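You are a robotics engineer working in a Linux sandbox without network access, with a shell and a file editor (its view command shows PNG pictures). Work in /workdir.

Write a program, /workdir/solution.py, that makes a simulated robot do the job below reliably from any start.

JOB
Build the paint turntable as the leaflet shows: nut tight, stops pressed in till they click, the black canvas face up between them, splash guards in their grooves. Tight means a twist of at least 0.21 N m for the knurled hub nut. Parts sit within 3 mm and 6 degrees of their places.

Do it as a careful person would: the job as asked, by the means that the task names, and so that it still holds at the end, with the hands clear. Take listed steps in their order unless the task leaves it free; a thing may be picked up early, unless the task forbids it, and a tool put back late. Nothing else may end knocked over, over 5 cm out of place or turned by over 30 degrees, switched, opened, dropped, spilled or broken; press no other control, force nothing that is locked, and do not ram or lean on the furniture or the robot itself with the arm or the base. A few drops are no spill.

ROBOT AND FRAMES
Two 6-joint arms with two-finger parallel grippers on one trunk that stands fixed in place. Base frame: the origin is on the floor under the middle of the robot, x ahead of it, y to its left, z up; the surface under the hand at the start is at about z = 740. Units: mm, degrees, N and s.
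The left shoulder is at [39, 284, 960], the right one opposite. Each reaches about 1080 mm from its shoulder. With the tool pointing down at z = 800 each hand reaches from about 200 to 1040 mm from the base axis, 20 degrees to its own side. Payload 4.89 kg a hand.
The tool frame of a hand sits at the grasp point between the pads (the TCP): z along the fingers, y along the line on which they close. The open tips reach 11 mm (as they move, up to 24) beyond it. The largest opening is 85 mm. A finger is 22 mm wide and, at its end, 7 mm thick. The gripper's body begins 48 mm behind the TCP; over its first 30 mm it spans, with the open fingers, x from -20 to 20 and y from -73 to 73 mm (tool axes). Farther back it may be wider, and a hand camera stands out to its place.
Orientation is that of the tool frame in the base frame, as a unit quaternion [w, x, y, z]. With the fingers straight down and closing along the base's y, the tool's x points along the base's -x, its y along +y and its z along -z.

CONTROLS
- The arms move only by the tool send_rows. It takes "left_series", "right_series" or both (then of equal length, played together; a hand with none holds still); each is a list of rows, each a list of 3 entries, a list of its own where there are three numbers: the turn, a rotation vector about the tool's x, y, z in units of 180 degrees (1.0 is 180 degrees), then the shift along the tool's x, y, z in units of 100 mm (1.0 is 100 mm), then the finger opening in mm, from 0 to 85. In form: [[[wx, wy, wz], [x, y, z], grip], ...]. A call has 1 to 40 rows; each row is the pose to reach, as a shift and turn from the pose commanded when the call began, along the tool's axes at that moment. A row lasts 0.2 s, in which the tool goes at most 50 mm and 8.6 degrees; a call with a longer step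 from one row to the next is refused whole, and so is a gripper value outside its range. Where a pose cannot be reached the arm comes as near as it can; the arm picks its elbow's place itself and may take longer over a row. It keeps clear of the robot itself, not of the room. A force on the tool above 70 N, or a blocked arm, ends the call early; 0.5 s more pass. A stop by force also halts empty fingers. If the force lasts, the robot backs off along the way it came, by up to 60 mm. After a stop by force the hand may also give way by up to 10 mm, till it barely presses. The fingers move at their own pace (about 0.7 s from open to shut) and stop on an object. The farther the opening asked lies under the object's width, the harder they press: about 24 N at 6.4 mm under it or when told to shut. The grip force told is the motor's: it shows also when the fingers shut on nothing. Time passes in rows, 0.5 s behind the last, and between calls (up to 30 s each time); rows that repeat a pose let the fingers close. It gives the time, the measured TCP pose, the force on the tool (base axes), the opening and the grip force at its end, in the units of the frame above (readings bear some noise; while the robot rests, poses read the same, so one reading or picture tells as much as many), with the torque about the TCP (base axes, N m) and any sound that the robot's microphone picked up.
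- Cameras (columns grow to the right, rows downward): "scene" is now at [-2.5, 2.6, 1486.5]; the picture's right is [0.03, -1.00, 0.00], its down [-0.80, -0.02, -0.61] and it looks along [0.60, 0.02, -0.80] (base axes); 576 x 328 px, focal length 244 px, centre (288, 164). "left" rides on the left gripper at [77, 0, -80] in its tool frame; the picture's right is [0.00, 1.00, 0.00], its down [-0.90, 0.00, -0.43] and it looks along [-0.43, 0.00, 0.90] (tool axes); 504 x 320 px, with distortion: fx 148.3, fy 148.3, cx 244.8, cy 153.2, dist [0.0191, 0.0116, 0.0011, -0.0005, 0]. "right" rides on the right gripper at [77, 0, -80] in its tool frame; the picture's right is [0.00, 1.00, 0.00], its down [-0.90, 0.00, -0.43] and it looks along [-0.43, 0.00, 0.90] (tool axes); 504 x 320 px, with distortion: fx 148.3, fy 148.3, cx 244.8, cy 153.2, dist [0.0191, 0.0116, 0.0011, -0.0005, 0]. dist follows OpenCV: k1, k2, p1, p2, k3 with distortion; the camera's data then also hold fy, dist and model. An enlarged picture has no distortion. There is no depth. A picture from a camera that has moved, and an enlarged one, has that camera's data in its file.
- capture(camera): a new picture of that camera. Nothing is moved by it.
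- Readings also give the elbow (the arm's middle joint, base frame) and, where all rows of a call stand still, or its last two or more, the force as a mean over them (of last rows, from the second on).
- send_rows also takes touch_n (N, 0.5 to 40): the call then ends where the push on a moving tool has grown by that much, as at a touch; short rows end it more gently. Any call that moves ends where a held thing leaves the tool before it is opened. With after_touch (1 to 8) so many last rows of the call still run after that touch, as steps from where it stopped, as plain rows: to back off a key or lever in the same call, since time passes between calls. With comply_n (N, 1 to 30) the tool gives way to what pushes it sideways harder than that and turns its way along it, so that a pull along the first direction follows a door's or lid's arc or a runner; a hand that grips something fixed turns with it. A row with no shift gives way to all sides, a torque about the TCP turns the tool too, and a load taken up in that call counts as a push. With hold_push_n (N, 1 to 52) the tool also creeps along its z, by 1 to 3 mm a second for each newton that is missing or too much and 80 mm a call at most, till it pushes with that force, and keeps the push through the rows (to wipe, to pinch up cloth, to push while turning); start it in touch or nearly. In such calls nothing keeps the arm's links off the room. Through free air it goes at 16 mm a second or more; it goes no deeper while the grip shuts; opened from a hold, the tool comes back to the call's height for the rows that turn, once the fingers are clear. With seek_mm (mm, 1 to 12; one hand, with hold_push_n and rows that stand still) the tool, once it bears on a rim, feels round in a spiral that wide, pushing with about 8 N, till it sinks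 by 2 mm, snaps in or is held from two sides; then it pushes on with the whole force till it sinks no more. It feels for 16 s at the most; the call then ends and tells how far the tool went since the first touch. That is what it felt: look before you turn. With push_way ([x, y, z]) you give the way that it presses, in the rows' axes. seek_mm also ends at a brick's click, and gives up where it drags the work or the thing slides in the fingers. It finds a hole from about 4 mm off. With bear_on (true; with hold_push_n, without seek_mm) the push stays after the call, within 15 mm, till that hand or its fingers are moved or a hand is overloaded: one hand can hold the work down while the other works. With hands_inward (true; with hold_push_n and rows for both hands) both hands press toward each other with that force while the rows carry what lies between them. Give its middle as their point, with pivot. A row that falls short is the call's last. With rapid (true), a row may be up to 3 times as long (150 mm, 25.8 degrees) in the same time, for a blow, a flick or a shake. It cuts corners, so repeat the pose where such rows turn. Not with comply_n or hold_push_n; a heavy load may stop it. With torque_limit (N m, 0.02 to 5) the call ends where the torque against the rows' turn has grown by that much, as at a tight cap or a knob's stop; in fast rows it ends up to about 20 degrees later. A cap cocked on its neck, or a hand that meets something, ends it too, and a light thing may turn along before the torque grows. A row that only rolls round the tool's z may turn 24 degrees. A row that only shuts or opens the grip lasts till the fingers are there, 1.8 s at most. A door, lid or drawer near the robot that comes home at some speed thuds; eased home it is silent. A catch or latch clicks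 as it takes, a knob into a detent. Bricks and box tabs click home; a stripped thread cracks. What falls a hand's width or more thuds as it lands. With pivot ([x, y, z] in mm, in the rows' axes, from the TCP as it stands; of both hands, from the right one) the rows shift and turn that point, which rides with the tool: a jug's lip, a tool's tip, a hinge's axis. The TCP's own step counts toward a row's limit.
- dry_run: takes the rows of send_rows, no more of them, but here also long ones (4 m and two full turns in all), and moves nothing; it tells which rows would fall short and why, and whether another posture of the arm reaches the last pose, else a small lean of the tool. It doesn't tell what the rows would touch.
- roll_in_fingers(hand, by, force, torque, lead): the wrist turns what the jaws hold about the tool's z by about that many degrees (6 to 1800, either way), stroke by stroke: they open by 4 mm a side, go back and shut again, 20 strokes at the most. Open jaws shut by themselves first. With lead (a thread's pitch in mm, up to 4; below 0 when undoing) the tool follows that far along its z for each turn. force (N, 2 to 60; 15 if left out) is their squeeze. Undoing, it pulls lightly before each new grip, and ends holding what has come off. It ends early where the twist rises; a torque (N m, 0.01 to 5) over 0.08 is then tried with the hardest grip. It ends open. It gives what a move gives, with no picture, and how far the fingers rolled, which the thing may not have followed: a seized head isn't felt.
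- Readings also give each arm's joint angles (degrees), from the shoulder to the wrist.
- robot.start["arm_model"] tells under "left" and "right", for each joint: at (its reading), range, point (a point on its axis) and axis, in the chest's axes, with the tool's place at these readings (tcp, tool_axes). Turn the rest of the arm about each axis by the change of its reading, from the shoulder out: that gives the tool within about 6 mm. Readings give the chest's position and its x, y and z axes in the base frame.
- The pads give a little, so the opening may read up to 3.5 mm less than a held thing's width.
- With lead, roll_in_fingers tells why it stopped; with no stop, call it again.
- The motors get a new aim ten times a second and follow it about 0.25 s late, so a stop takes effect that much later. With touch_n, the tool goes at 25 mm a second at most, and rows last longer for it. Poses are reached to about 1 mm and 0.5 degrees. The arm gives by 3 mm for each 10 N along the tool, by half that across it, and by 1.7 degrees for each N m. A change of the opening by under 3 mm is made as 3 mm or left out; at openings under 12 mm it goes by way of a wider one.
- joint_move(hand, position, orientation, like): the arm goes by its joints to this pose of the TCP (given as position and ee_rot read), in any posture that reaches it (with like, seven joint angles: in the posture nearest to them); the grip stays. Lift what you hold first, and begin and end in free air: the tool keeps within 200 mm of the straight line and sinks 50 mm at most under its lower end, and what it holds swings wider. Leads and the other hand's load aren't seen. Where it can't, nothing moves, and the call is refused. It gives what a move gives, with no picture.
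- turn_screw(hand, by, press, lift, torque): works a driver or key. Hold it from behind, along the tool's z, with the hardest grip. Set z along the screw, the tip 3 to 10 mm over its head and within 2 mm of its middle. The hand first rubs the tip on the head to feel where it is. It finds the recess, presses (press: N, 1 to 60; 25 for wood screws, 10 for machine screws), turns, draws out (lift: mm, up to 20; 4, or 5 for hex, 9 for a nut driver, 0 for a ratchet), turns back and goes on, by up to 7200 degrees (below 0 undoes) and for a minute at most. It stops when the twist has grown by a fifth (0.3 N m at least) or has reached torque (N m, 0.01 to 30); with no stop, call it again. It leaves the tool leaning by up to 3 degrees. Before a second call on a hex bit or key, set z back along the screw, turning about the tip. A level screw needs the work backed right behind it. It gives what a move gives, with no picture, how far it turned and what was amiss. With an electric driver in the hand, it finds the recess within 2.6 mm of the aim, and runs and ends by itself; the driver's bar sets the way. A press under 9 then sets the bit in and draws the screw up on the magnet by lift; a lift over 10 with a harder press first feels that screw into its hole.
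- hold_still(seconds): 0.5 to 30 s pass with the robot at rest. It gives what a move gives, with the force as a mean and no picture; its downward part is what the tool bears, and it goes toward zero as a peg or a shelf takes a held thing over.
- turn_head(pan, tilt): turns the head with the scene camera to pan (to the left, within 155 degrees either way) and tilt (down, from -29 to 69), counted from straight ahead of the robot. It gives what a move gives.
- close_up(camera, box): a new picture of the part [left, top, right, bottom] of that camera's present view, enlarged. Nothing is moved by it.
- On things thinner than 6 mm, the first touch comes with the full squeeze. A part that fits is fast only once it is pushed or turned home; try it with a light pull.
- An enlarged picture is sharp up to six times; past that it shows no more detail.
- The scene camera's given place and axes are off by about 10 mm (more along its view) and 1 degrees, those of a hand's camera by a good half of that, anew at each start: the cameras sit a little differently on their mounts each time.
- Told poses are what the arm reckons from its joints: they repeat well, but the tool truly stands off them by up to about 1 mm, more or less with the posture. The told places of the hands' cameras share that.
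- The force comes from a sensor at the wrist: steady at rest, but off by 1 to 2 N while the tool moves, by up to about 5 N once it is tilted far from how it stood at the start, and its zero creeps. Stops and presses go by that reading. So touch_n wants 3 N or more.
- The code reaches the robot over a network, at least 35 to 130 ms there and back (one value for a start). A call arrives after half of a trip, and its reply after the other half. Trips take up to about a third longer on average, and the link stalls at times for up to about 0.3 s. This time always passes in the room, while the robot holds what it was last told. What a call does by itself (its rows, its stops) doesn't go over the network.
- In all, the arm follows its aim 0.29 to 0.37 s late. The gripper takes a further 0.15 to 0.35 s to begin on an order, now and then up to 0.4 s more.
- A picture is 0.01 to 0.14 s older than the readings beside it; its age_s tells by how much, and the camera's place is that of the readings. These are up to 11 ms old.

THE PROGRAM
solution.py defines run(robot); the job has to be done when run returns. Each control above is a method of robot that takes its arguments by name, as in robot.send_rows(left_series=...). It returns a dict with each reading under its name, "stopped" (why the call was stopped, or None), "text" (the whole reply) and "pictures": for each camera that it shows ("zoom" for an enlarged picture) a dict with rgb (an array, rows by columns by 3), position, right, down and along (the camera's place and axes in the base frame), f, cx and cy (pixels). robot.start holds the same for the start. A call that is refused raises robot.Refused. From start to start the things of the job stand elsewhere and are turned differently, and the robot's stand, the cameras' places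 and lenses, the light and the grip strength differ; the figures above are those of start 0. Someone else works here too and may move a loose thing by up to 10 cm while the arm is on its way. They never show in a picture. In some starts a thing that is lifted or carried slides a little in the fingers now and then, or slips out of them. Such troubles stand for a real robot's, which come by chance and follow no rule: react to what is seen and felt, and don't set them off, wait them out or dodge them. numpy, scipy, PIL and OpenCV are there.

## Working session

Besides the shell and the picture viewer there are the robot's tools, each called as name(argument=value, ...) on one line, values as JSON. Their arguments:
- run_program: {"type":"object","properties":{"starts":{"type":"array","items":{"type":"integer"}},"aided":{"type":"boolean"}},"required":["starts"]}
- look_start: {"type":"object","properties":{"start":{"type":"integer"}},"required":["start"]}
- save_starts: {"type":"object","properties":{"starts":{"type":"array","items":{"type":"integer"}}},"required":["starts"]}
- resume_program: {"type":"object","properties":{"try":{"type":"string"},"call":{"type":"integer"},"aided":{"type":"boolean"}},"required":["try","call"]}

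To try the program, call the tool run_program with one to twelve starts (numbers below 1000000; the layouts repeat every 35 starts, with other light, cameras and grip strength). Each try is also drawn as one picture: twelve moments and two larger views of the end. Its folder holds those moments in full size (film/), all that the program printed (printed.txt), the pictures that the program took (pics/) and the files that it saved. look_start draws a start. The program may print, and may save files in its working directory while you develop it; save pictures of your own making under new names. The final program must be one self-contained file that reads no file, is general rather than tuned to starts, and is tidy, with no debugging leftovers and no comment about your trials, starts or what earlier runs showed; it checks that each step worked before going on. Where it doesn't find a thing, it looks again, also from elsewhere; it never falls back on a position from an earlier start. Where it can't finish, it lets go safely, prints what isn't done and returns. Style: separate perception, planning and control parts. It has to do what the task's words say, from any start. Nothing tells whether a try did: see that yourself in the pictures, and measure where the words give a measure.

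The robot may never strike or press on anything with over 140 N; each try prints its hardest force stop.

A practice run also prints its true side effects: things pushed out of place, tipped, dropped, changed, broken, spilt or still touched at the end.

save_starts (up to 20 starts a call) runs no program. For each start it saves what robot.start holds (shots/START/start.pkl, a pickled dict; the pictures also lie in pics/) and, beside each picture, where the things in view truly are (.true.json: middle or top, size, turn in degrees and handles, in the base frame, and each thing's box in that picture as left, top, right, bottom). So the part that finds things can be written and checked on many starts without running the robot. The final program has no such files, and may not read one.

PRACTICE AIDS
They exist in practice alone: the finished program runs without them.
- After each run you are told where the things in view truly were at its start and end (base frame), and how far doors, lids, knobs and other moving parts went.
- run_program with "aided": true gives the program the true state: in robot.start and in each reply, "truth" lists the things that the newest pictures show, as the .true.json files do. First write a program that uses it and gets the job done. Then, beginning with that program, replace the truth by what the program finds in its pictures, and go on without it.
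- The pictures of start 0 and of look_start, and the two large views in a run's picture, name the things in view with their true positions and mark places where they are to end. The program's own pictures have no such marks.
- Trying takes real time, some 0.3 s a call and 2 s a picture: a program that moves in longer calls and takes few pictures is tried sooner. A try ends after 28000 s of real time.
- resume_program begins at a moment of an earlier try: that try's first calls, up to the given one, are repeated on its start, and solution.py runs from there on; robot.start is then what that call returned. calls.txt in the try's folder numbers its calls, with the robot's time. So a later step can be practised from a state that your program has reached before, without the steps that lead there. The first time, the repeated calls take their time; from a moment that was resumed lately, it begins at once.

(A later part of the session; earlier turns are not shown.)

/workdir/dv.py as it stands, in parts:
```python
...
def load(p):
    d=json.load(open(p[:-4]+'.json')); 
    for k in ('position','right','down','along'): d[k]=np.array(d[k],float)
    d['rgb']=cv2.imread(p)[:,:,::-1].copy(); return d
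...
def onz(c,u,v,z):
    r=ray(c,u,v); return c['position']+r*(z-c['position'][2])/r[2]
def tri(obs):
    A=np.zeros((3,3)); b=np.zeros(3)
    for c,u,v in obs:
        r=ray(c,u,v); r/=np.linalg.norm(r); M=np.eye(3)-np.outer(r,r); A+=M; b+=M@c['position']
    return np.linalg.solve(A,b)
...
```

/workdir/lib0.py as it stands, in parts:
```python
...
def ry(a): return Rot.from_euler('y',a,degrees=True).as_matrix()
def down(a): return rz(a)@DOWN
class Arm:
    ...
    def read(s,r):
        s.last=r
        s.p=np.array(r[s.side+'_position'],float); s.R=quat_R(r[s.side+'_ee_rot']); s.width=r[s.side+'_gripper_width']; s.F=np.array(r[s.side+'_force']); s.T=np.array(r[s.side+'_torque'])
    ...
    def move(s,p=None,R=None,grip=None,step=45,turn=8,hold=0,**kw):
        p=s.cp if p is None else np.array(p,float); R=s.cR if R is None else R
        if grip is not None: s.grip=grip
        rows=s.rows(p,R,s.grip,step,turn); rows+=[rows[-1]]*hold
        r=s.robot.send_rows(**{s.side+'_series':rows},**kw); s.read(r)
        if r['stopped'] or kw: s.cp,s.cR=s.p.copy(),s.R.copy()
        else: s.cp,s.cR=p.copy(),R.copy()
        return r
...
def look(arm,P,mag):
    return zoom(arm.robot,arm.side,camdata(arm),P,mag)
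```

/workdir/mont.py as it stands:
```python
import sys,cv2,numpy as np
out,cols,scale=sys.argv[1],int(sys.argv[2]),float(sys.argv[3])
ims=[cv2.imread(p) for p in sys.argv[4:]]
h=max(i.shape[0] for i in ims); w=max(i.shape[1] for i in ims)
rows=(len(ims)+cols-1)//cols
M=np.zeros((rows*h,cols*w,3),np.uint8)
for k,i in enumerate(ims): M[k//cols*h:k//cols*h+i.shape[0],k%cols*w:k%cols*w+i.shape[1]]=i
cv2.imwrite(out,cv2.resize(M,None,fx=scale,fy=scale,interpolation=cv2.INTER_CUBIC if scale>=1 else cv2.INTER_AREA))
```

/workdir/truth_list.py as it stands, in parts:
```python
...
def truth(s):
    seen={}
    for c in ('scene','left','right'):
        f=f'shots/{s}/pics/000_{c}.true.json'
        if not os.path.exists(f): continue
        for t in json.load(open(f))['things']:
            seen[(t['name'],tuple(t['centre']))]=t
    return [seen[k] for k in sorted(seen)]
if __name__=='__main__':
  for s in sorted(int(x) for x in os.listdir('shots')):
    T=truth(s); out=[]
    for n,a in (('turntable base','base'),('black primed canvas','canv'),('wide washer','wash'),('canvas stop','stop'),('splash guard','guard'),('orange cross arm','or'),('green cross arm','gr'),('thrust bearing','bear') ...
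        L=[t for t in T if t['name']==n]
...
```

```bash
cd /workdir; d=$(ls -d runs/* | tail -1); cat $d/printed.txt | head -34 | cut -c1-200
```

```text
a [599.5 -60.4 899.7] [-0.5 -0.4 -0.3] [0.11 0.   0.  ] w 20.1 F [-0.1  0.5  0.4] 3.7 None
still [599.7 -59.9 899.7] [-0.3  0.1 -0.3] [0. 0. 0.] w 20.1 F [0.  0.6 0.4] 5.2 None
+x [599.7 -59.9 899.7] [-0.5  0.1 -0.3] [0. 0. 0.] w 20.1 F [ 0.1  0.2 -0.1] 6.0 None
+x [600.5 -60.  899.7] [ 0.   0.  -0.3] [0. 0. 0.] w 20.1 F [-0.7  0.7  0.2] 6.9 None
+x [600.5 -60.  899.7] [-0.2  0.  -0.3] [0. 0. 0.] w 20.1 F [-0.1  0.3  0.1] 7.7 None
+x [600.5 -60.  899.7] [-0.5  0.  -0.3] [0. 0. 0.] w 20.1 F [-0.2  0.2  0.2] 8.6 None
-x+y [600.5 -60.  899.7] [-0.2 -0.2 -0.3] [0. 0. 0.] w 20.1 F [-0.3  0.4  0.3] 9.4 None
-x+y [600.7 -59.  899.8] [ 0.2  0.5 -0.2] [0. 0. 0.] w 20.1 F [0.  0.2 0.4] 10.2 None
-x+y [600.7 -59.  899.8] [ 0.5  0.2 -0.2] [0. 0. 0.] w 20.1 F [0.  0.  0.3] 11.1 None
-x+y [599.8 -59.1 899.7] [-0.2 -0.1 -0.3] [0. 0. 0.] w 20.1 F [ 0.1  0.  -0.1] 11.9 None
-y+z [599.9 -59.  899.7] [-0.1  0.2 -0.5] [ 0.   0.  -0.2] w 20.1 F [ 0.1 -0.2  0.3] 12.7 None
-y+z [599.5 -59.1 900.8] [-0.5  0.4  0.3] [0.   0.   0.06] w 20.1 F [0.  0.1 0.2] 13.5 None
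-y+z [599.5 -59.2 900.7] [-0.5  0.5 -0. ] [ 0.    0.   -0.14] w 20.1 F [0.3 0.1 0.2] 14.3 None
up [599.7 -60.  950.1] [-0.3  0.   0.1] [ 0.   -0.11 -0.14] w 20.1 F [ 0.   0.2 -0.1] 15.3 None
dn [600.1 -59.3 899.9] [ 0.1  0.7 -0.1] [ 0.    0.   -0.14] w 20.1 F [-0.2  0.3  0.4] 16.4 None
dn [600.3 -59.5 799.3] [ 0.3  0.5 -0.7] [ 0.    0.   -0.14] w 20.1 F [0.  0.3 0.3] 17.6 None
pre [600.1 -59.4 790.5] [0.1 0.6 0.5] [ 0.   -0.11  0.  ] w 20.1 F [0.1 0.5 0.4] 19.0 None
touch 20 [600.3 -59.6 781.8] [0. 0. 0.] [0. 0. 0.] w 20.1 F [-0.1  0.   1.2] 20.8 stopped in row 6 (left hand): the force on the tool changed by as much as was asked; the commanded pose now lies on th
time_s: 20.8
left_position: [600.3, -59.6, 781.8]
left_ee_rot: [0.0, 0.0, 1.0, 0.0]
left_force: [-0.1, 0.0, 1.2]
left_torque: [-0.02, 0.02, 0.01]
left_gripper_width: 20.1
left_grasp_force: 0.1
left_joint angles: [30.9, 44.6, 0.0, 82.9, 127.6, 90.0, 31.0]
left_elbow: [313.0, 260.8, 1261.9]
left joints allow a turn about the tool's z of: [200.0, -140.0]
stopped in row 6 (left hand): the force on the tool changed by as much as was asked; the commanded pose now lies on the row's line, as far along as the tool got
still [600.4 -59.6 781.8] [0.1 0.  0. ] [ 0.   -0.11  0.  ] w 20.1 F [-0.2  0.   0.5] 22.4 None
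up10 [600.  -59.3 791.1] [-0.3  0.3 -0.7] [0. 0. 0.] w 20.1 F [ 0.4  0.2 -0.3] 23.2 None
pre [600.  -59.5 790.2] [0.  0.5 0.2] [0. 0. 0.] w 55.9 F [ 0.  -0.3 -0.1] 24.6 None
touch 56 [599.8 -60.5 777.3] [0. 0. 0.] [0. 0. 0.] w 55.9 F [-0.4  0.   1.2] 26.9 stopped in row 9 (left hand): the force on the tool changed by as much as was asked; the commanded pose now lies on th
still [599.8 -60.5 777.3] [0. 0. 0.] [0. 0. 0.] w 55.9 F [0.1 0.  0.5] 28.5 None
```

```bash
cd /workdir; mkdir -p src; cat > src/a_head.py <<'E'
"""Builds the paint turntable of the leaflet with two arms and their hand cameras.

Parts of this file: geometry, perception, planning, control, and the job's steps.
Units are mm, degrees, N and s; places are in the robot's base frame.
"""
import itertools
import math

import cv2
import numpy as np
from scipy import ndimage
from scipy.optimize import least_squares
from scipy.spatial.transform import Rotation

E
cat > src/b_geom.py <<'E'
# ======================================================================================
# Geometry
# ======================================================================================

EX, EY, EZ = np.eye(3)
TOOL_DOWN = np.diag([-1.0, 1.0, -1.0])


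def vec(*values):
    return np.array(values, float)


def unit(v):
    return v / np.linalg.norm(v, axis=-1, keepdims=True)


def rot(rotvec):
    """Rotation matrix of a rotation vector in degrees."""
    return Rotation.from_rotvec(rotvec, degrees=True).as_matrix()


def rotvec_of(R):
    return Rotation.from_matrix(R).as_rotvec(degrees=True)


def heading(yaw):
    return vec(math.cos(math.radians(yaw)), math.sin(math.radians(yaw)), 0.0)


def wrap(angle, period=360.0):
    return (angle + period / 2) % period - period / 2


class Pose:
    """A rigid placement: axes R and origin p."""

    def __init__(self, p=(0.0, 0.0, 0.0), R=None):
        self.p = np.array(p, float)
        self.R = np.eye(3) if R is None else np.array(R, float)

    def __matmul__(self, other):
        return Pose(self.p + self.R @ other.p, self.R @ other.R)

    def __call__(self, points):
        return np.asarray(points, float) @ self.R.T + self.p

    def inv(self):
        return Pose(-self.R.T @ self.p, self.R.T)

    def shifted(self, by):
        return Pose(self.p + by, self.R)

    def raised(self, dz):
        return self.shifted(dz * EZ)

    def at_height(self, z):
        return self.raised(z - self.p[2])

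    def turned(self, rotvec, about=None):
        """Turned by a rotation vector of the outer frame, about a point (its own origin by default)."""
        about = self.p if about is None else about
        Q = rot(rotvec)
        return Pose(about + Q @ (self.p - about), Q @ self.R)

    def toward(self, other, t):
        return Pose(self.p + t * (other.p - self.p), self.R @ rot(t * rotvec_of(self.R.T @ other.R)))

    def gap(self, other):
        """Distance and angle to another pose."""
        return np.linalg.norm(other.p - self.p), np.linalg.norm(rotvec_of(self.R.T @ other.R))

    @property
    def yaw(self):
        return math.degrees(math.atan2(self.R[1, 0], self.R[0, 0]))

    @property
    def tilt(self):
        return math.degrees(math.acos(np.clip(self.R[2, 2], -1, 1)))


def upright(x, y, z, yaw=0.0):
    return Pose((x, y, z), rot(yaw * EZ))


def tool_down(p, yaw=0.0, lean=0.0):
    """A tool pointing down, its camera on the side opposite to heading(yaw), its tip leant toward that heading."""
    return Pose(p, rot(yaw * EZ) @ rot(-lean * EY) @ TOOL_DOWN)


class Box:
    """A solid box with half sizes along the axes of a pose."""

    def __init__(self, pose, half):
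        self.pose, self.half = pose, np.array(half, float)

    @classmethod
    def spanning(cls, low, high):
        low, high = np.array(low, float), np.array(high, float)
        return cls(Pose((low + high) / 2), np.abs(high - low) / 2)

    def placed(self, pose):
        return Box(pose @ self.pose, self.half)

    def distance(self, points):
        d = np.abs((points - self.pose.p) @ self.pose.R) - self.half
        return np.linalg.norm(np.maximum(d, 0), axis=-1) + np.minimum(d.max(axis=-1), 0)

    def hides(self, eye, points, slack=0.15):
        """Which of the points lie behind this solid, as seen from the eye."""
        o, d = (eye - self.pose.p) @ self.pose.R, (points - eye) @ self.pose.R
        d = np.where(np.abs(d) < 1e-9, 1e-9, d)
        a, b = (slack - self.half - o) / d, (self.half - slack - o) / d
        return np.maximum(np.minimum(a, b).max(axis=1), 0) < np.minimum(np.maximum(a, b).min(axis=1), 1)


class Cylinder:
    """A solid cylinder round the z axis of a pose, with its radius and half height."""

    def __init__(self, pose, radius, half):
        self.pose, self.radius, self.half = pose, radius, half

    @classmethod
    def spanning(cls, radius, low, high, x=0.0, y=0.0):
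        return cls(Pose((x, y, (low + high) / 2)), radius, (high - low) / 2)

    def placed(self, pose):
        return Cylinder(pose @ self.pose, self.radius, self.half)

    def distance(self, points):
        q = (points - self.pose.p) @ self.pose.R
        d = np.stack([np.hypot(q[..., 0], q[..., 1]) - self.radius, np.abs(q[..., 2]) - self.half], -1)
        return np.linalg.norm(np.maximum(d, 0), axis=-1) + np.minimum(d.max(axis=-1), 0)

    def hides(self, eye, points, slack=0.15):
        o, d = (eye - self.pose.p) @ self.pose.R, (points - eye) @ self.pose.R
        d = np.where(np.abs(d) < 1e-9, 1e-9, d)
        a, b = (d[:, :2] ** 2).sum(axis=1), d[:, :2] @ o[:2]
        disc = b * b - a * (o[:2] @ o[:2] - (self.radius - slack) ** 2)
        root = np.sqrt(np.maximum(disc, 0))
        low, high = (slack - self.half - o[2]) / d[:, 2], (self.half - slack - o[2]) / d[:, 2]
        enter = np.maximum(np.maximum((-b - root) / a, np.minimum(low, high)), 0)
        leave = np.minimum(np.minimum((-b + root) / a, np.maximum(low, high)), 1)
        return (disc > 0) & (enter < leave)


E
cat > src/e_kin.py <<'E'
# ======================================================================================
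# Planning: the arms' kinematics and clearances
# ======================================================================================

SHOULDER = vec(60.0, 420.0, 960.0)
UPPER_ARM, FOREARM, WRIST_LINK, HAND_LENGTH = 425.0, 392.0, 100.0, 242.0
UPPER_ARM_OFFSET, FOREARM_OFFSET, HAND_OFFSET = 138.0, 7.0, 134.0
JOINT_LOW = vec(-165, -90, 9, -62, -165, -171)
JOINT_HIGH = vec(165, 108, 160, 268, 165, 171)
MIRROR = {"left": vec(1, 1, 1), "right": vec(1, -1, 1)}


def tip_reach(opening):
    """How far the fingertips reach beyond the TCP."""
    return math.sqrt(57.15 ** 2 - (opening / 2 - 4.9) ** 2) - 32.0


def _arm_plane(swivel):
    """Returns the normal of the arm's plane and a function from an angle off the vertical to a direction in it."""
    out = heading(-swivel)
    return np.cross(EZ, out), lambda t: math.sin(math.radians(t)) * out + math.cos(math.radians(t)) * EZ


def _wrist_axes(q):
    normal, way = _arm_plane(q[0])
    slope = q[1] + q[2] - q[3] + 90
    z = math.sin(math.radians(q[4])) * way(slope + 90) - math.cos(math.radians(q[4])) * normal
    return way(slope), z


def solve_joints(side, tool, flipped=False, near_roll=0.0):
    """The six joint angles for a tool pose, or None; flipped picks the wrist that lies over a level tool."""
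    m = MIRROR[side]
    p, R = tool.p * m, tool.R * np.outer(m, m)
    wrist = p - HAND_LENGTH * R[:, 2] - SHOULDER
    span = math.hypot(wrist[0], wrist[1])
    if span < HAND_OFFSET + 40:
        return None
    swivel = -math.degrees(math.atan2(wrist[1], wrist[0]) + math.asin(HAND_OFFSET / span))
    normal, way = _arm_plane(swivel)
    sign = -1 if flipped else 1
    bend = sign * math.degrees(math.acos(np.clip(-R[:, 2] @ normal, -1, 1)))
    slope = math.degrees(math.atan2(sign * R[:, 2] @ way(90), sign * R[2, 2])) - 90
    end = wrist - WRIST_LINK * way(slope)
    r, h = end @ way(90), end[2]
    cosine = (r * r + h * h - UPPER_ARM ** 2 - FOREARM ** 2) / (2 * UPPER_ARM * FOREARM)
    if abs(cosine) > 1:
        return None
    elbow = math.acos(cosine)
    lift = math.atan2(r, h) - math.atan2(FOREARM * math.sin(elbow), UPPER_ARM + FOREARM * math.cos(elbow))
    lift, elbow = math.degrees(lift), math.degrees(elbow)
    pitch = wrap(lift + elbow + 90 - slope - 103) + 103
    x0 = -way(slope)
    roll = -math.degrees(math.atan2(R[:, 0] @ np.cross(R[:, 2], x0), R[:, 0] @ x0))
    return vec(swivel, lift, elbow, pitch, bend, near_roll + wrap(roll - near_roll))


def joints_allowed(q):
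    return q is not None and bool(np.all(q >= JOINT_LOW) and np.all(q <= JOINT_HIGH)) and abs(q[4]) > 12


def _chain(start, end, count, radius):
    return np.c_[np.linspace(start, end, count), np.full(count, radius)]


def link_balls(side, q):
    """Balls (x, y, z, radius) that cover the arm from the shoulder to the gripper's body."""
    normal, way = _arm_plane(q[0])
    a, z = _wrist_axes(q)
    upper = SHOULDER - UPPER_ARM_OFFSET * normal
    elbow = SHOULDER - FOREARM_OFFSET * normal + UPPER_ARM * way(q[1])
    w1 = elbow + FOREARM * way(q[1] + q[2])
    w2 = w1 - (HAND_OFFSET - FOREARM_OFFSET) * normal
    w3 = w2 + WRIST_LINK * a
    balls = np.vstack([
        _chain(upper, upper + UPPER_ARM * way(q[1]), 9, 62.0), _chain(elbow, w1, 13, 45.0),
        _chain(w1 + 25 * normal, w2, 6, 44.0), _chain(w2 - 25 * a, w3, 5, 43.0),
        _chain(w3 - 35 * z, w3 + 118 * z, 9, 40.0)])
    balls[:, :3] *= MIRROR[side]
    return balls


def gripper_balls(opening):
    """Balls in the tool frame that cover the fingers, their links and the camera."""
    tip, half = tip_reach(opening), opening / 2
    knuckle = vec(0, 54 + 0.14 * opening, -72 - 0.09 * opening)
    parts = [_chain((x, half + 3.5, tip - 3.5), (x, half + 3.5, tip - 36), 6, 3.5) for x in (-7.5, 0, 7.5)]
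    parts += [_chain((0, half + 7, tip - 13), (0, half + 8, tip - 40), 4, 6.5),
              _chain((0, half + 21, tip - 54), knuckle, 5, 13.0), _chain(knuckle, (0, 30, -88), 3, 12.0),
              _chain((0, 12, -70), (0, 24, -88), 2, 21.0)]
    finger = np.vstack(parts)
    extras = np.vstack([_chain((82, 0, -93), (45, 0, -114), 3, 19.0), _chain((-45, 0, -90), (-45, 0, -106), 2, 17.0)])
    return np.vstack([finger, finger * vec(1, -1, 1, 1), extras])


def clearance(balls, solids):
    return min((float((s.distance(balls[:, :3]) - balls[:, 3]).min()) for s in solids), default=1e3)


def placed_balls(balls, pose):
    return np.c_[pose(balls[:, :3]), balls[:, 3]]


E
cat > reach_test.py <<'E'
exec(open('src/a_head.py').read()+open('src/b_geom.py').read()+open('src/e_kin.py').read())
import os
from truth_list import truth
print(solve_joints('left',Pose([722.2,-59.3,999.5],Rotation.from_quat([0.626,0.629,-0.323,0.327]).as_matrix())).round(1),[12.3, 38.4, 0.0, 79.6, 135.3, 37.1, -68.8])
print(solve_joints('right',Pose([599.7,-144.7,1235.6],rot(64.5*EX)@tool_down([0,0,0],90).R)).round(1),[-8.3, 5.1, 0.0, 87.1, 75.4, 26.5, -108.8])
def scene(T):
    g=lambda n:[t for t in T if t['name']==n]
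    cv=g('black primed canvas')[0]['centre']; F=Pose([cv[0]-1025,cv[1]-20,0])
    b=g('turntable base')[0]; B=upright(*b['centre'][:2],0,b['yaw'])
    table=Box.spanning([200,-1200,690],[2000,180,740]).placed(F)
    big=[Box(Pose([718,-345-8,870],rot(-60*EX)),[222,153,8]).placed(F),Box.spanning([495,-700,740],[940,-415,1010]).placed(F),Box.spanning([1030,-440,740],[1280,-315,905]).placed(F),Box.spanning([290,-212,740],[530,-100,842]).placed(F)]
    small=[Box.spanning([-134.5,-134.5,740],[134.5,134.5,757]).placed(B)]+[Box(Pose([i*122.5,j*122.5,790]),[12,12,37]).placed(B) for i in(-1,1) for j in (-1,1)]+[Box.spanning([874,-20,740],[908,90,760]).placed(F),Box.spanning([1000,-51,740],[1060,90,780]).placed(F)]
    canvas=Box.spanning([950,-55,780],[1100,95,798]).placed(F)
    return g,F,B,table,big,small,canvas
if __name__=='__main__':
  for s in sorted(int(x) for x in os.listdir('shots')):
    g,F,B,table,big,small,canvas=scene(truth(s))
    for n,o in (('orange cross arm','green cross arm'),('green cross arm',None)):
        t=g(n)[0]; extra=[canvas]
        if o: u=g(o)[0]; extra.append(Box(upright(*u['centre'],u['yaw']),[100,12,7]))
        else: extra.append(Box(B,[100,12,808]))
        best={}
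        for side in('left','right'):
          for flip in (0,180):
            yaw=t['yaw']+flip; d=heading(yaw)
            for off in (45,60,75,88):
              for lean in (0,10,20,30,40,-10,-20,-30):
                for cam in (0,1):
                    tool=tool_down([0,0,0],yaw+180*cam,lean*(1-2*cam)); z=tool.R[:,2]
                    tipz=742+11*abs(math.sin(math.radians(lean)))
                    tip=np.r_[t['centre'][:2],tipz]-off*d
                    tool.p=tip-z*25
                    q=solve_joints(side,tool); q2=solve_joints(side,tool.raised(60))
                    if not(joints_allowed(q) and joints_allowed(q2)): continue
                    c1=clearance(link_balls(side,q),big+small+extra+[table]); c2=clearance(placed_balls(gripper_balls(40),tool),big+small+extra)
                    if c1<10 or c2<3: continue
                    cost=abs(lean)+off*0.3
                    if side not in best or cost<best[side][0]: best[side]=(cost,off,lean,cam,round(c1),round(c2),round(q[2]))
        print(s,n[:5],t['centre'][:2],t['yaw'],best)
E
time python3 reach_test.py
```

```text
[ 12.3  38.4  79.6 135.4  37.2 -68.7] [12.3, 38.4, 0.0, 79.6, 135.3, 37.1, -68.8]
[  -8.3    5.2   86.9   75.3   26.7 -108.7] [-8.3, 5.1, 0.0, 87.1, 75.4, 26.5, -108.8]
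0 orang [1055.0, -126.0] 167.0 {}
0 green [961.0, -212.0] -174.0 {}
1 orang [1023.0, -172.0] -145.0 {'right': (23.5, 45, 10, 0, 26, 31, 23)}
1 green [1001.0, -271.0] -1.0 {}
2 orang [981.0, -98.0] -166.0 {'left': (56.4, 88, 30, 1, 29, 12, 19), 'right': (18.0, 60, 0, 0, 46, 4, 17)}
2 green [992.0, -226.0] 144.0 {'left': (62.5, 75, 40, 0, 18, 23, 21), 'right': (18.0, 60, 0, 0, 18, 61, 20)}
3 orang [936.0, -162.0] 15.0 {'right': (13.5, 45, 0, 0, 74, 20, 43)}
3 green [1064.0, -268.0] 9.0 {}
5 orang [988.0, 77.0] -178.0 {'left': (28.0, 60, 10, 0, 62, 12, 33), 'right': (43.5, 45, 30, 0, 35, 12, 25)}
5 green [1029.0, -166.0] 9.0 {'right': (23.5, 45, 10, 0, 60, 15, 21)}
6 orang [915.0, 22.0] 179.0 {'left': (13.5, 45, 0, 0, 72, 20, 27), 'right': (22.5, 75, 0, 0, 24, 20, 30)}
6 green [935.0, -45.0] 178.0 {'left': (23.5, 45, 10, 1, 58, 26, 22)}
7 orang [916.0, -123.0] 5.0 {'left': (33.5, 45, 20, 0, 37, 16, 21), 'right': (13.5, 45, 0, 0, 68, 30, 45)}
7 green [1027.0, -241.0] -170.0 {}
8 orang [946.0, -49.0] -18.0 {'left': (26.4, 88, 0, 0, 62, 12, 17), 'right': (26.4, 88, 0, 0, 62, 12, 31)}
8 green [1045.0, -185.0] -167.0 {}
9 orang [1003.0, -178.0] 156.0 {'left': (56.4, 88, 30, 0, 70, 23, 22), 'right': (36.4, 88, 10, 0, 69, 7, 42)}
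9 green [977.0, -343.0] 109.0 {'right': (28.0, 60, 10, 0, 17, 18, 29)}
10 orang [979.0, -179.0] -27.0 {'left': (48.0, 60, 30, 0, 68, 18, 16), 'right': (13.5, 45, 0, 0, 68, 4, 16)}
10 green [994.0, -264.0] 0.0 {}
11 orang [979.0, -82.0] -8.0 {'left': (38.0, 60, 20, 0, 72, 10, 21), 'right': (22.5, 75, 0, 0, 23, 11, 19)}
11 green [942.0, -172.0] -161.0 {}
12 orang [979.0, 56.0] 9.0 {'left': (26.4, 88, 0, 0, 67, 6, 19), 'right': (42.5, 75, 20, 0, 18, 11, 37)}
12 green [956.0, -100.0] -58.0 {'left': (38.0, 60, 20, 0, 84, 47, 24)}
13 orang [965.0, -163.0] -168.0 {'right': (13.5, 45, 0, 0, 75, 12, 31)}
13 green [1014.0, -272.0] -5.0 {}
14 orang [973.0, 25.0] 10.0 {'left': (28.0, 60, 10, 0, 82, 17, 24), 'right': (36.4, 88, 10, 0, 14, 4, 35)}
14 green [983.0, -51.0] -176.0 {'left': (38.0, 60, 20, 0, 63, 6, 20)}
15 orang [966.0, 73.0] 19.0 {'left': (22.5, 75, 0, 0, 64, 7, 19)}
15 green [960.0, -87.0] -81.0 {'left': (52.5, 75, 30, 1, 46, 12, 15)}
16 orang [979.0, -122.0] -34.0 {'left': (38.0, 60, 20, 0, 74, 45, 13), 'right': (32.5, 75, 10, 0, 19, 48, 31)}
16 green [972.0, 9.0] -17.0 {'left': (46.4, 88, 20, 0, 67, 5, 57), 'right': (46.4, 88, 20, 0, 63, 5, 36)}
17 orang [992.0, -19.0] -159.0 {'left': (46.4, 88, 20, 0, 67, 11, 16), 'right': (36.4, 88, 10, 0, 59, 5, 38)}
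17 green [1073.0, -174.0] 172.0 {}
18 orang [939.0, -91.0] 4.0 {'left': (33.5, 45, 20, 1, 43, 12, 22), 'right': (13.5, 45, 0, 0, 44, 11, 31)}
18 green [990.0, -38.0] 180.0 {'left': (46.4, 88, 20, 0, 66, 4, 37), 'right': (46.4, 88, 20, 0, 66, 4, 51)}
19 orang [1024.0, -31.0] 173.0 {'left': (46.4, 88, 20, 0, 69, 11, 29), 'right': (46.4, 88, 20, 0, 69, 11, 34)}
19 green [1026.0, -151.0] -175.0 {}
real	0m5.989s
user	0m5.136s
sys	0m0.146s
```

```bash
cd /workdir; cat lib0.py > solution.py; cat >> solution.py <<'E'
def run(robot):
    L,Rr=Arm(robot,'left'),Arm(robot,'right')
    Rr.move([552,-282,1200])
    Rr.move([350,-480,1000+200])
    Rr.move([330,-480,1020],ry(-25)@down(0)); look(Rr,[520,-500,900],1.5)
    Rr.move([330,-380,1020]); look(Rr,[520,-500,900],1.5)
    Rr.move([330,-380,1200],down(0));
    Rr.move([700,-480,1200]); look(Rr,[750,-450,900],1.5)
    Rr.move([880,-380,1150]); look(Rr,[930,-420,900],2)
    Rr.move([880,-280,1150]); look(Rr,[930,-420,900],2)
    Rr.move([350,-480,1200])
    L.move([900,150,900],down(0)); look(L,[950,120,740],2)
E
```

```text
(no output)
```

run_program(starts=[0], aided=true)

```text
start 0: the program ran to its end; ended at 20 s after 16 calls; force stops 0; side effects: none; picture: runs/009_start0/film.png
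truly, at the start (base frame, mm): turntable base middle [713.0, 12.0, 783.0], turned -93.0 degrees; wide washer middle [891.0, 71.0, 759.0], turned 180.0 degrees; wide washer middle [891.0, -1.0, 759.0], turned 180.0 degrees; thrust bearing middle [408.0, -18.0, 745.0], turned -27.0 degrees; turntable hub middle [505.0, -17.0, 768.0], turned -53.0 degrees; orange cross arm middle [1055.0, -126.0, 747.0], turned 167.0 degrees; green cross arm middle [961.0, -212.0, 747.0], turned -174.0 degrees; black primed canvas middle [1025.0, 20.0, 789.0], turned 180.0 degrees; splash guard middle [410.0, -103.0, 793.0], turned 180.0 degrees; splash guard middle [410.0, -138.0, 793.0], turned 180.0 degrees; splash guard middle [410.0, -173.0, 793.0], turned 180.0 degrees; splash guard middle [410.0, -208.0, 793.0], turned 180.0 degrees; knurled hub nut middle [324.0, -12.0, 747.0], turned -167.0 degrees; canvas stop middle [496.0, 85.0, 761.0], turned 180.0 degrees; canvas stop middle [442.0, 85.0, 761.0], turned 180.0 degrees; canvas stop middle [388.0, 85.0, 761.0], turned 180.0 degrees
truly, at the end (base frame, mm): turntable base middle [713.0, 12.0, 783.0], turned -93.0 degrees; wide washer middle [891.0, 71.0, 759.0], turned 180.0 degrees; wide washer middle [891.0, -1.0, 759.0], turned 180.0 degrees; thrust bearing middle [408.0, -18.0, 745.0], turned -27.0 degrees; turntable hub middle [505.0, -17.0, 768.0], turned -53.0 degrees; orange cross arm middle [1055.0, -126.0, 747.0], turned 167.0 degrees; green cross arm middle [961.0, -212.0, 747.0], turned -174.0 degrees; black primed canvas middle [1025.0, 20.0, 789.0], turned 180.0 degrees; splash guard middle [410.0, -103.0, 793.0], turned 180.0 degrees; splash guard middle [410.0, -138.0, 793.0], turned 180.0 degrees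; splash guard middle [410.0, -173.0, 793.0], turned 180.0 degrees; splash guard middle [410.0, -208.0, 793.0], turned 180.0 degrees; knurled hub nut middle [324.0, -12.0, 747.0], turned -167.0 degrees; canvas stop middle [496.0, 85.0, 761.0], turned 180.0 degrees; canvas stop middle [442.0, 85.0, 761.0], turned 180.0 degrees; canvas stop middle [388.0, 85.0, 761.0], turned 180.0 degrees
```

```bash
cd /workdir; d=$(ls -d runs/* | tail -1); ls $d/pics/*zoom.png; python3 mont.py v/a.png 3 1.25 $(ls $d/pics/*zoom.png | head -9)
```

```text
runs/009_start0/pics/005_zoom.png
runs/009_start0/pics/007_zoom.png
runs/009_start0/pics/011_zoom.png
runs/009_start0/pics/013_zoom.png
runs/009_start0/pics/015_zoom.png
runs/009_start0/pics/019_zoom.png
```

View /workdir/v/a.png

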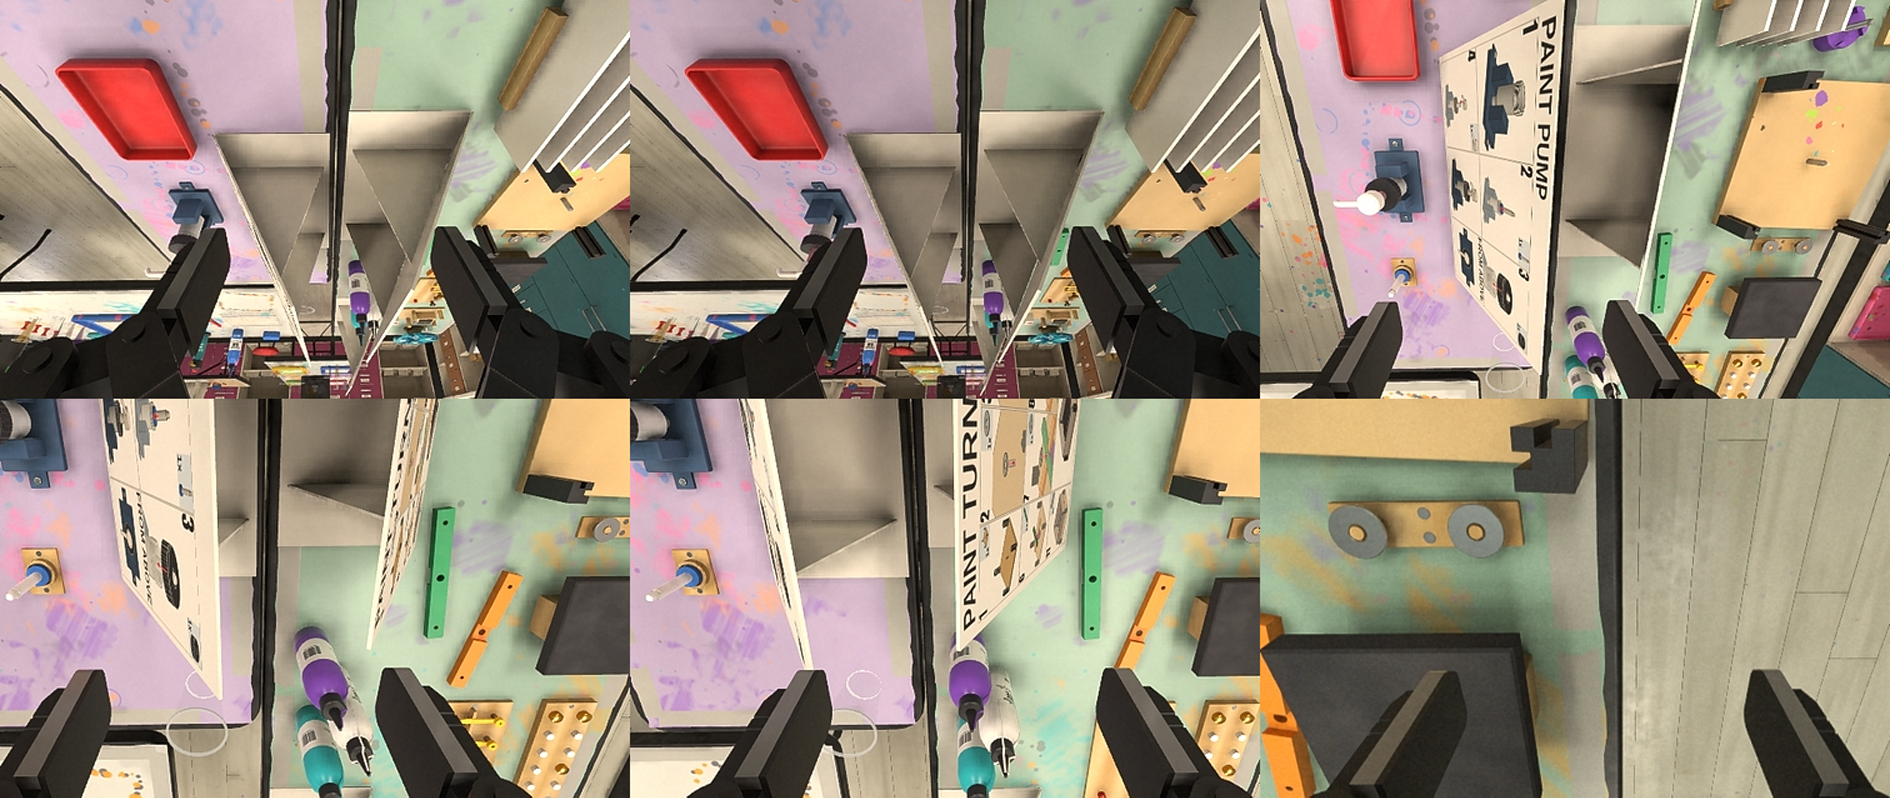

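```bash
cd /workdir; cat runs/009_start0/calls.txt | cut -c1-200; python3 - <<'E'
from dv import *
C=[load('runs/009_start0/pics/%03d_zoom.png'%i) for i in (5,7,11,13,15,19)]
for c in C: print(c['position'],c['along'])
def o(x,y):
    x/=1.25;y/=1.25; return C[int(y//320)*3+int(x//504)],x%504,y%320
print('far top', tri([o(369,648),o(957,650),o(1641,310)]))
print('far top pump', tri([o(218,698),o(808,670)]))
print('near bottom',onz(*o(471,112),740),'far bottom',onz(*o(1066,546),740), onz(*o(300,546),740))
print('near top', tri([o(350,393),(load('runs/003_start0/pics/001_zoom.png'),417,190)]))
print('pump near bottom',onz(*o(216,135),740))
print('bottles',tri([o(338,728),o(972,730)]),tri([o(367,775),o(1005,778)]))
print('edge',onz(*o(1620,500),740),onz(*o(1598,500),740),onz(*o(1630,700),740))
E
```

```text
1 1.4 s send_rows
2 3.5 s send_rows
3 5.3 s send_rows
4 5.3 s close_up
5 6.3 s send_rows
6 6.3 s close_up
7 7.9 s send_rows
8 10.4 s send_rows
9 10.4 s close_up
10 12.4 s send_rows
11 12.5 s close_up
12 13.8 s send_rows
13 13.9 s close_up
14 17.4 s send_rows
15 20.0 s send_rows
16 20.0 s close_up
[ 233.7 -480.  1093.5] [ 0.7275  0.0019 -0.686 ]
[ 233.5 -470.8 1093.1] [ 0.7272  0.0014 -0.6864]
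[ 643.8 -570.2 1286.9] [ 3.705e-01 -3.000e-04 -9.288e-01]
[ 765.9 -500.4 1243.1] [ 3.712e-01 -5.000e-04 -9.285e-01]
[ 766.3 -400.1 1243.5] [ 0.3721 -0.0018 -0.9282]
[823.4 150.7 980.1] [ 4.271e-01 -8.000e-04 -9.042e-01]
far top [ 902.55407325 -401.05472373 1004.93643758]
far top pump [ 938.82499069 -515.416535   1022.88824985]
near bottom [ 509.57719542 -255.74973942  740.        ] far bottom [ 923.94618875 -254.49331689  740.        ] [ 923.59466827 -417.67318755  740.        ]
near top [ 482.53775652 -436.61765172 1050.9176934 ]
pump near bottom [ 558.77241609 -671.29914236  740.        ]
bottles [1089.12720058 -390.02844896  912.23081035] [1156.97593342 -350.14934208  918.19613287]
edge [877.51466288 154.29208444 740.        ] [877.49227597 140.10037008 740.        ] [1045.04721317  163.49967016  740.        ]
```

```bash
cd /workdir; python3 - <<'E'
s=open('src/e_kin.py').read()
s=s.replace("""_chain(upper, upper + UPPER_ARM * way(q[1]), 9, 62.0), _chain(elbow, w1, 13, 45.0),
        _chain(w1 + 25 * normal, w2, 6, 44.0), _chain(w2 - 25 * a, w3, 5, 43.0),
        _chain(w3 - 35 * z, w3 + 118 * z, 9, 40.0)])""","""_chain(upper, upper + UPPER_ARM * way(q[1]), 9, 60.0), _chain(elbow, w1, 15, 42.0),
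        _chain(w1 + 22 * normal, w2, 7, 42.0), _chain(w2 - 22 * a, w3, 6, 42.0),
        _chain(w3 - 32 * z, w3 + 112 * z, 9, 40.0)])""")
open('src/e_kin.py','w').write(s)
s=open('reach_test.py').read()
s=s[:s.index("if __name__")]
s=s.replace("Box(Pose([718,-345-8,870],rot(-60*EX)),[222,153,8]).placed(F),Box.spanning([495,-700,740],[940,-415,1010]).placed(F)","Box(Pose([714,-333,873],rot(-63*EX)),[216,152,4]).placed(F),Box.spanning([498,-700,740],[930,-400,1008]).placed(F),Box.spanning([540,-700,740],[965,-510,1030]).placed(F)").replace("[1030,-440,740],[1280,-315,905]","[1050,-430,740],[1280,-315,920]")
s=s[:s.index("print(solve")]+s[s.index("def scene"):]
open('reach_lib.py','w').write(s)
E
cat > reach_test.py <<'E'
exec(open('reach_lib.py').read())
for s in sorted(int(x) for x in os.listdir('shots')):
    g,F,B,table,big,small,canvas=scene(truth(s))
    for n,o in (('orange cross arm','green cross arm'),('green cross arm',None)):
        t=g(n)[0]; extra=[canvas]
        if o: u=g(o)[0]; extra.append(Box(upright(*u['centre'],u['yaw']),[100,12,7]))
        else: extra.append(Box(B,[100,12,808]))
        best={}
        opts=sorted(itertools.product((0,180),(45,60,75,88),(0,10,20,30,40,-10,-20,-30),(0,1),(0,5,-5,10,-10,15,-15,20,-20),(0,10,-10)),key=lambda o:abs(o[2])+0.3*o[1]+abs(o[4])*6+abs(o[5])*2)
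        for side in('left','right'):
          for flip,off,lean,cam,roll,dy in opts:
                    yaw=t['yaw']+flip; d=heading(yaw)
                    tool=tool_down([0,0,0],yaw+180*cam+dy,lean*(1-2*cam)).turned(roll*d); z=tool.R[:,2]
                    tipz=742+11*abs(math.sin(math.radians(lean)))+22*abs(math.sin(math.radians(roll)))
                    tip=np.r_[t['centre'][:2],tipz]-off*d
                    tool.p=tip-z*25
                    q=solve_joints(side,tool)
                    if not joints_allowed(q): continue
                    q2=solve_joints(side,tool.raised(60))
                    if not joints_allowed(q2): continue
                    c1=clearance(link_balls(side,q),big+small+extra+[table])
                    if c1<12: continue
                    c2=clearance(placed_balls(gripper_balls(38),tool),big+small+extra)
                    if c2<3: continue
                    best[side[0]]=dict(off=off,lean=lean,cam=cam,roll=roll,dy=dy,c=(round(c1),round(c2))); break
        if n[0]=='g' or not best or all(b['roll'] or b['dy'] for b in best.values()): print(s,n[:5],t['centre'][:2],t['yaw'],best)
E
time python3 reach_test.py
```

```text
0 orang [1055.0, -126.0] 167.0 {'r': {'off': 45, 'lean': 20, 'cam': 0, 'roll': 0, 'dy': 10, 'c': (25, 5)}}
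0 green [961.0, -212.0] -174.0 {'l': {'off': 88, 'lean': 40, 'cam': 0, 'roll': 0, 'dy': -10, 'c': (29, 12)}, 'r': {'off': 45, 'lean': 0, 'cam': 0, 'roll': -10, 'dy': 0, 'c': (17, 23)}}
1 green [1001.0, -271.0] -1.0 {'r': {'off': 60, 'lean': 0, 'cam': 0, 'roll': -10, 'dy': 0, 'c': (20, 21)}}
2 green [992.0, -226.0] 144.0 {'l': {'off': 75, 'lean': 40, 'cam': 0, 'roll': 0, 'dy': 0, 'c': (21, 23)}, 'r': {'off': 88, 'lean': 0, 'cam': 0, 'roll': 0, 'dy': 0, 'c': (14, 63)}}
3 green [1064.0, -268.0] 9.0 {'r': {'off': 60, 'lean': 10, 'cam': 0, 'roll': -15, 'dy': 0, 'c': (13, 41)}}
5 green [1029.0, -166.0] 9.0 {'l': {'off': 88, 'lean': 40, 'cam': 0, 'roll': -15, 'dy': -10, 'c': (12, 9)}, 'r': {'off': 45, 'lean': 10, 'cam': 0, 'roll': 0, 'dy': 0, 'c': (45, 15)}}
6 green [935.0, -45.0] 178.0 {'l': {'off': 45, 'lean': 10, 'cam': 1, 'roll': 0, 'dy': 0, 'c': (61, 26)}, 'r': {'off': 88, 'lean': 0, 'cam': 0, 'roll': -10, 'dy': 0, 'c': (16, 16)}}
7 green [1027.0, -241.0] -170.0 {'r': {'off': 75, 'lean': 0, 'cam': 0, 'roll': -20, 'dy': 0, 'c': (16, 46)}}
8 green [1045.0, -185.0] -167.0 {}
9 green [977.0, -343.0] 109.0 {'r': {'off': 75, 'lean': 10, 'cam': 0, 'roll': 0, 'dy': 0, 'c': (12, 24)}}
10 green [994.0, -264.0] 0.0 {'r': {'off': 88, 'lean': -10, 'cam': 0, 'roll': -5, 'dy': 0, 'c': (13, 23)}}
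11 green [942.0, -172.0] -161.0 {'l': {'off': 45, 'lean': 40, 'cam': 1, 'roll': -15, 'dy': 0, 'c': (23, 5)}, 'r': {'off': 60, 'lean': -10, 'cam': 0, 'roll': -10, 'dy': 10, 'c': (14, 8)}}
12 green [956.0, -100.0] -58.0 {'l': {'off': 60, 'lean': 20, 'cam': 0, 'roll': 0, 'dy': 0, 'c': (86, 47)}, 'r': {'off': 88, 'lean': 30, 'cam': 0, 'roll': 5, 'dy': 10, 'c': (12, 23)}}
13 green [1014.0, -272.0] -5.0 {'r': {'off': 75, 'lean': 0, 'cam': 0, 'roll': -10, 'dy': 0, 'c': (24, 54)}}
14 green [983.0, -51.0] -176.0 {'l': {'off': 60, 'lean': 20, 'cam': 0, 'roll': 0, 'dy': 0, 'c': (64, 6)}, 'r': {'off': 88, 'lean': 20, 'cam': 1, 'roll': -15, 'dy': -10, 'c': (14, 8)}}
15 green [960.0, -87.0] -81.0 {'l': {'off': 75, 'lean': 30, 'cam': 1, 'roll': 0, 'dy': 0, 'c': (49, 12)}}
16 green [972.0, 9.0] -17.0 {'l': {'off': 88, 'lean': 20, 'cam': 0, 'roll': 0, 'dy': 0, 'c': (73, 6)}, 'r': {'off': 88, 'lean': 20, 'cam': 0, 'roll': 0, 'dy': 0, 'c': (54, 6)}}
17 green [1073.0, -174.0] 172.0 {'r': {'off': 88, 'lean': 30, 'cam': 0, 'roll': -10, 'dy': -10, 'c': (13, 56)}}
18 green [990.0, -38.0] 180.0 {'l': {'off': 88, 'lean': 20, 'cam': 0, 'roll': 0, 'dy': 0, 'c': (71, 4)}, 'r': {'off': 88, 'lean': 20, 'cam': 0, 'roll': 0, 'dy': 0, 'c': (61, 4)}}
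19 green [1026.0, -151.0] -175.0 {'r': {'off': 75, 'lean': 10, 'cam': 1, 'roll': -10, 'dy': -10, 'c': (15, 34)}}
real	0m15.944s
user	0m15.712s
sys	0m0.147s
```

```bash
cd /workdir; cat > reach_test2.py <<'E'
exec(open('reach_lib.py').read())
def level_tool(p,yaw,pitch,side):
    z=heading(yaw); y=EZ*side; R=np.c_[np.cross(y,z),y,z]
    return Pose(p,rot(pitch*np.cross(EZ,z))@R)
cases=[]
for s in (0,1,3,5,6,15,19):
    cases.append((s,truth(s)))
import copy
T=copy.deepcopy(truth(1))
for t in T:
    if t['name']=='turntable base': t['centre']=[713,-38,783]
cases.append(('hard',T))
for s,T in cases:
    g,F,B,table,big,small,canvas=scene(T)
    cv=np.array(g('black primed canvas')[0]['centre'])
    turn=[Cylinder.spanning(102,757,834).placed(B)]
    for flipped in (False,True):
      for side in (1,-1):
        line='';line2=''
        for yaw in range(-110,-19,10):
            ok='.'
            for pitch in (4,8,12,16,20):
                tool=level_tool([0,0,0],yaw,pitch,side); tip=cv+[-50,75-20,0]
                tool.p=tip-tool.R[:,2]*20+[0,0,8]
                good=True
                for tl in (tool,tool.shifted(-40*heading(yaw)),tool.raised(90)):
                    q=solve_joints('left',tl,flipped)
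                    if not joints_allowed(q) or clearance(link_balls('left',q),big+small+turn+[table])<8 or clearance(placed_balls(gripper_balls(50),tl),big+small[:-1]+turn+[table])<2: good=False
                if good: ok=str(pitch//4); break
            line+=ok
        for yaw in range(-150,31,10):
            ok='.'
            tool=level_tool([0,0,0],yaw,0,side)
            for dyaw in (0,20,40):
                cyaw=yaw+90-dyaw
                tip=Pose(B.p+[0,0,827],rot(cyaw*EZ))([-50,55,0]); tool.p=tip-tool.R[:,2]*24
                good=True
                for tl in (tool,tool.shifted(-40*heading(yaw)),tool.raised(60)):
                    q=solve_joints('left',tl,flipped)
                    if not joints_allowed(q) or clearance(link_balls('left',q),big+small+[table])<8 or clearance(placed_balls(gripper_balls(36),tl),big+small+[table])<2: good=False
                ok+='1' if good else '0'
            line2+=ok
        print(s,'flip' if flipped else 'norm',side,line,line2)
print('pick yaws -110..-20; place yaws -150..30')
E
time python3 reach_test2.py
```

```text
0 norm 1 ...333.... .000.000.000.000.111.111.000.000.000.000.000.000.000.000.000.000.000.000.000
0 norm -1 ..53...... .000.000.000.110.111.111.000.000.000.000.000.000.000.000.000.000.000.000.000
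0 flip 1 .......... .000.000.000.000.111.111.000.000.000.000.000.000.000.111.111.011.000.000.000
0 flip -1 .......... .000.000.000.000.111.111.000.000.000.000.000.000.110.111.011.001.000.000.000
1 norm 1 ...43333.. .000.000.000.000.000.000.000.001.000.000.000.000.000.000.000.000.000.000.000
1 norm -1 ...43333.. .000.000.000.100.000.000.000.001.000.000.000.000.000.000.000.000.000.000.000
1 flip 1 ......333. .000.000.000.000.000.000.000.011.001.000.000.000.000.001.000.000.000.000.000
1 flip -1 ......333. .000.000.000.000.000.000.000.011.010.000.000.000.000.000.000.000.000.000.000
3 norm 1 ...33333.. .000.000.000.001.110.000.000.011.001.000.000.000.000.000.000.000.000.000.000
3 norm -1 ..33333... .000.000.000.100.111.000.000.011.010.001.000.000.000.000.000.000.000.000.000
3 flip 1 .....3333. .000.000.000.000.110.000.000.011.001.000.000.000.001.010.001.000.000.000.000
3 flip -1 .....33... .000.000.000.100.111.000.000.011.010.001.000.000.000.001.000.000.000.000.000
5 norm 1 ...43333.. .000.000.000.000.110.000.000.011.001.000.000.000.000.000.000.000.000.000.000
5 norm -1 ...4333... .000.000.000.100.111.000.000.011.010.001.000.000.000.000.000.000.000.000.000
5 flip 1 ......333. .000.000.000.000.110.000.000.011.001.000.000.000.001.010.001.000.000.000.000
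5 flip -1 ......3... .000.000.000.000.111.000.000.011.010.001.000.000.000.001.000.000.000.000.000
6 norm 1 ..333333.. .000.000.000.001.110.111.111.000.000.000.000.000.000.000.000.000.000.000.000
6 norm -1 ..33333... .000.000.000.100.111.111.111.000.000.000.000.000.000.000.000.000.000.000.000
6 flip 1 .....3333. .000.000.000.001.110.111.111.000.000.000.000.000.001.010.001.000.000.000.000
6 flip -1 .....33... .000.000.000.100.111.111.111.000.000.000.000.000.000.001.000.000.000.000.000
15 norm 1 ..3333.... .000.000.000.001.100.111.111.000.000.000.000.000.000.000.000.000.000.000.000
15 norm -1 ..33...... .000.000.000.100.111.111.111.000.000.000.000.000.000.000.000.000.000.000.000
15 flip 1 .....3.... .000.000.000.000.100.111.111.000.000.000.000.000.001.100.111.011.000.000.000
15 flip -1 .......... .000.000.000.100.111.111.111.000.000.000.000.000.100.111.001.000.000.000.000
19 norm 1 ..5.3333.. .000.000.000.000.110.111.000.000.001.000.000.000.000.000.000.000.000.000.000
19 norm -1 ..53333... .000.000.000.100.111.111.000.000.010.001.000.000.000.000.000.000.000.000.000
19 flip 1 ......333. .000.000.000.000.110.111.000.000.001.000.000.000.001.010.001.000.000.000.000
19 flip -1 ......3... .000.000.000.100.111.111.000.000.010.001.000.000.000.001.000.000.000.000.000
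hard norm 1 ...433.... .000.000.000.000.111.000.000.000.001.000.000.000.000.000.000.000.000.000.000
hard norm -1 ...4...... .000.000.000.110.111.000.000.000.010.000.000.000.000.000.000.000.000.000.000
hard flip 1 .......... .000.000.000.000.111.000.000.000.001.000.000.000.000.111.111.011.000.000.000
hard flip -1 .......... .000.000.000.000.111.000.000.000.010.000.000.000.110.111.011.001.000.000.000
pick yaws -110..-20; place yaws -150..30
real	0m7.635s
user	0m7.711s
sys	0m0.076s
```

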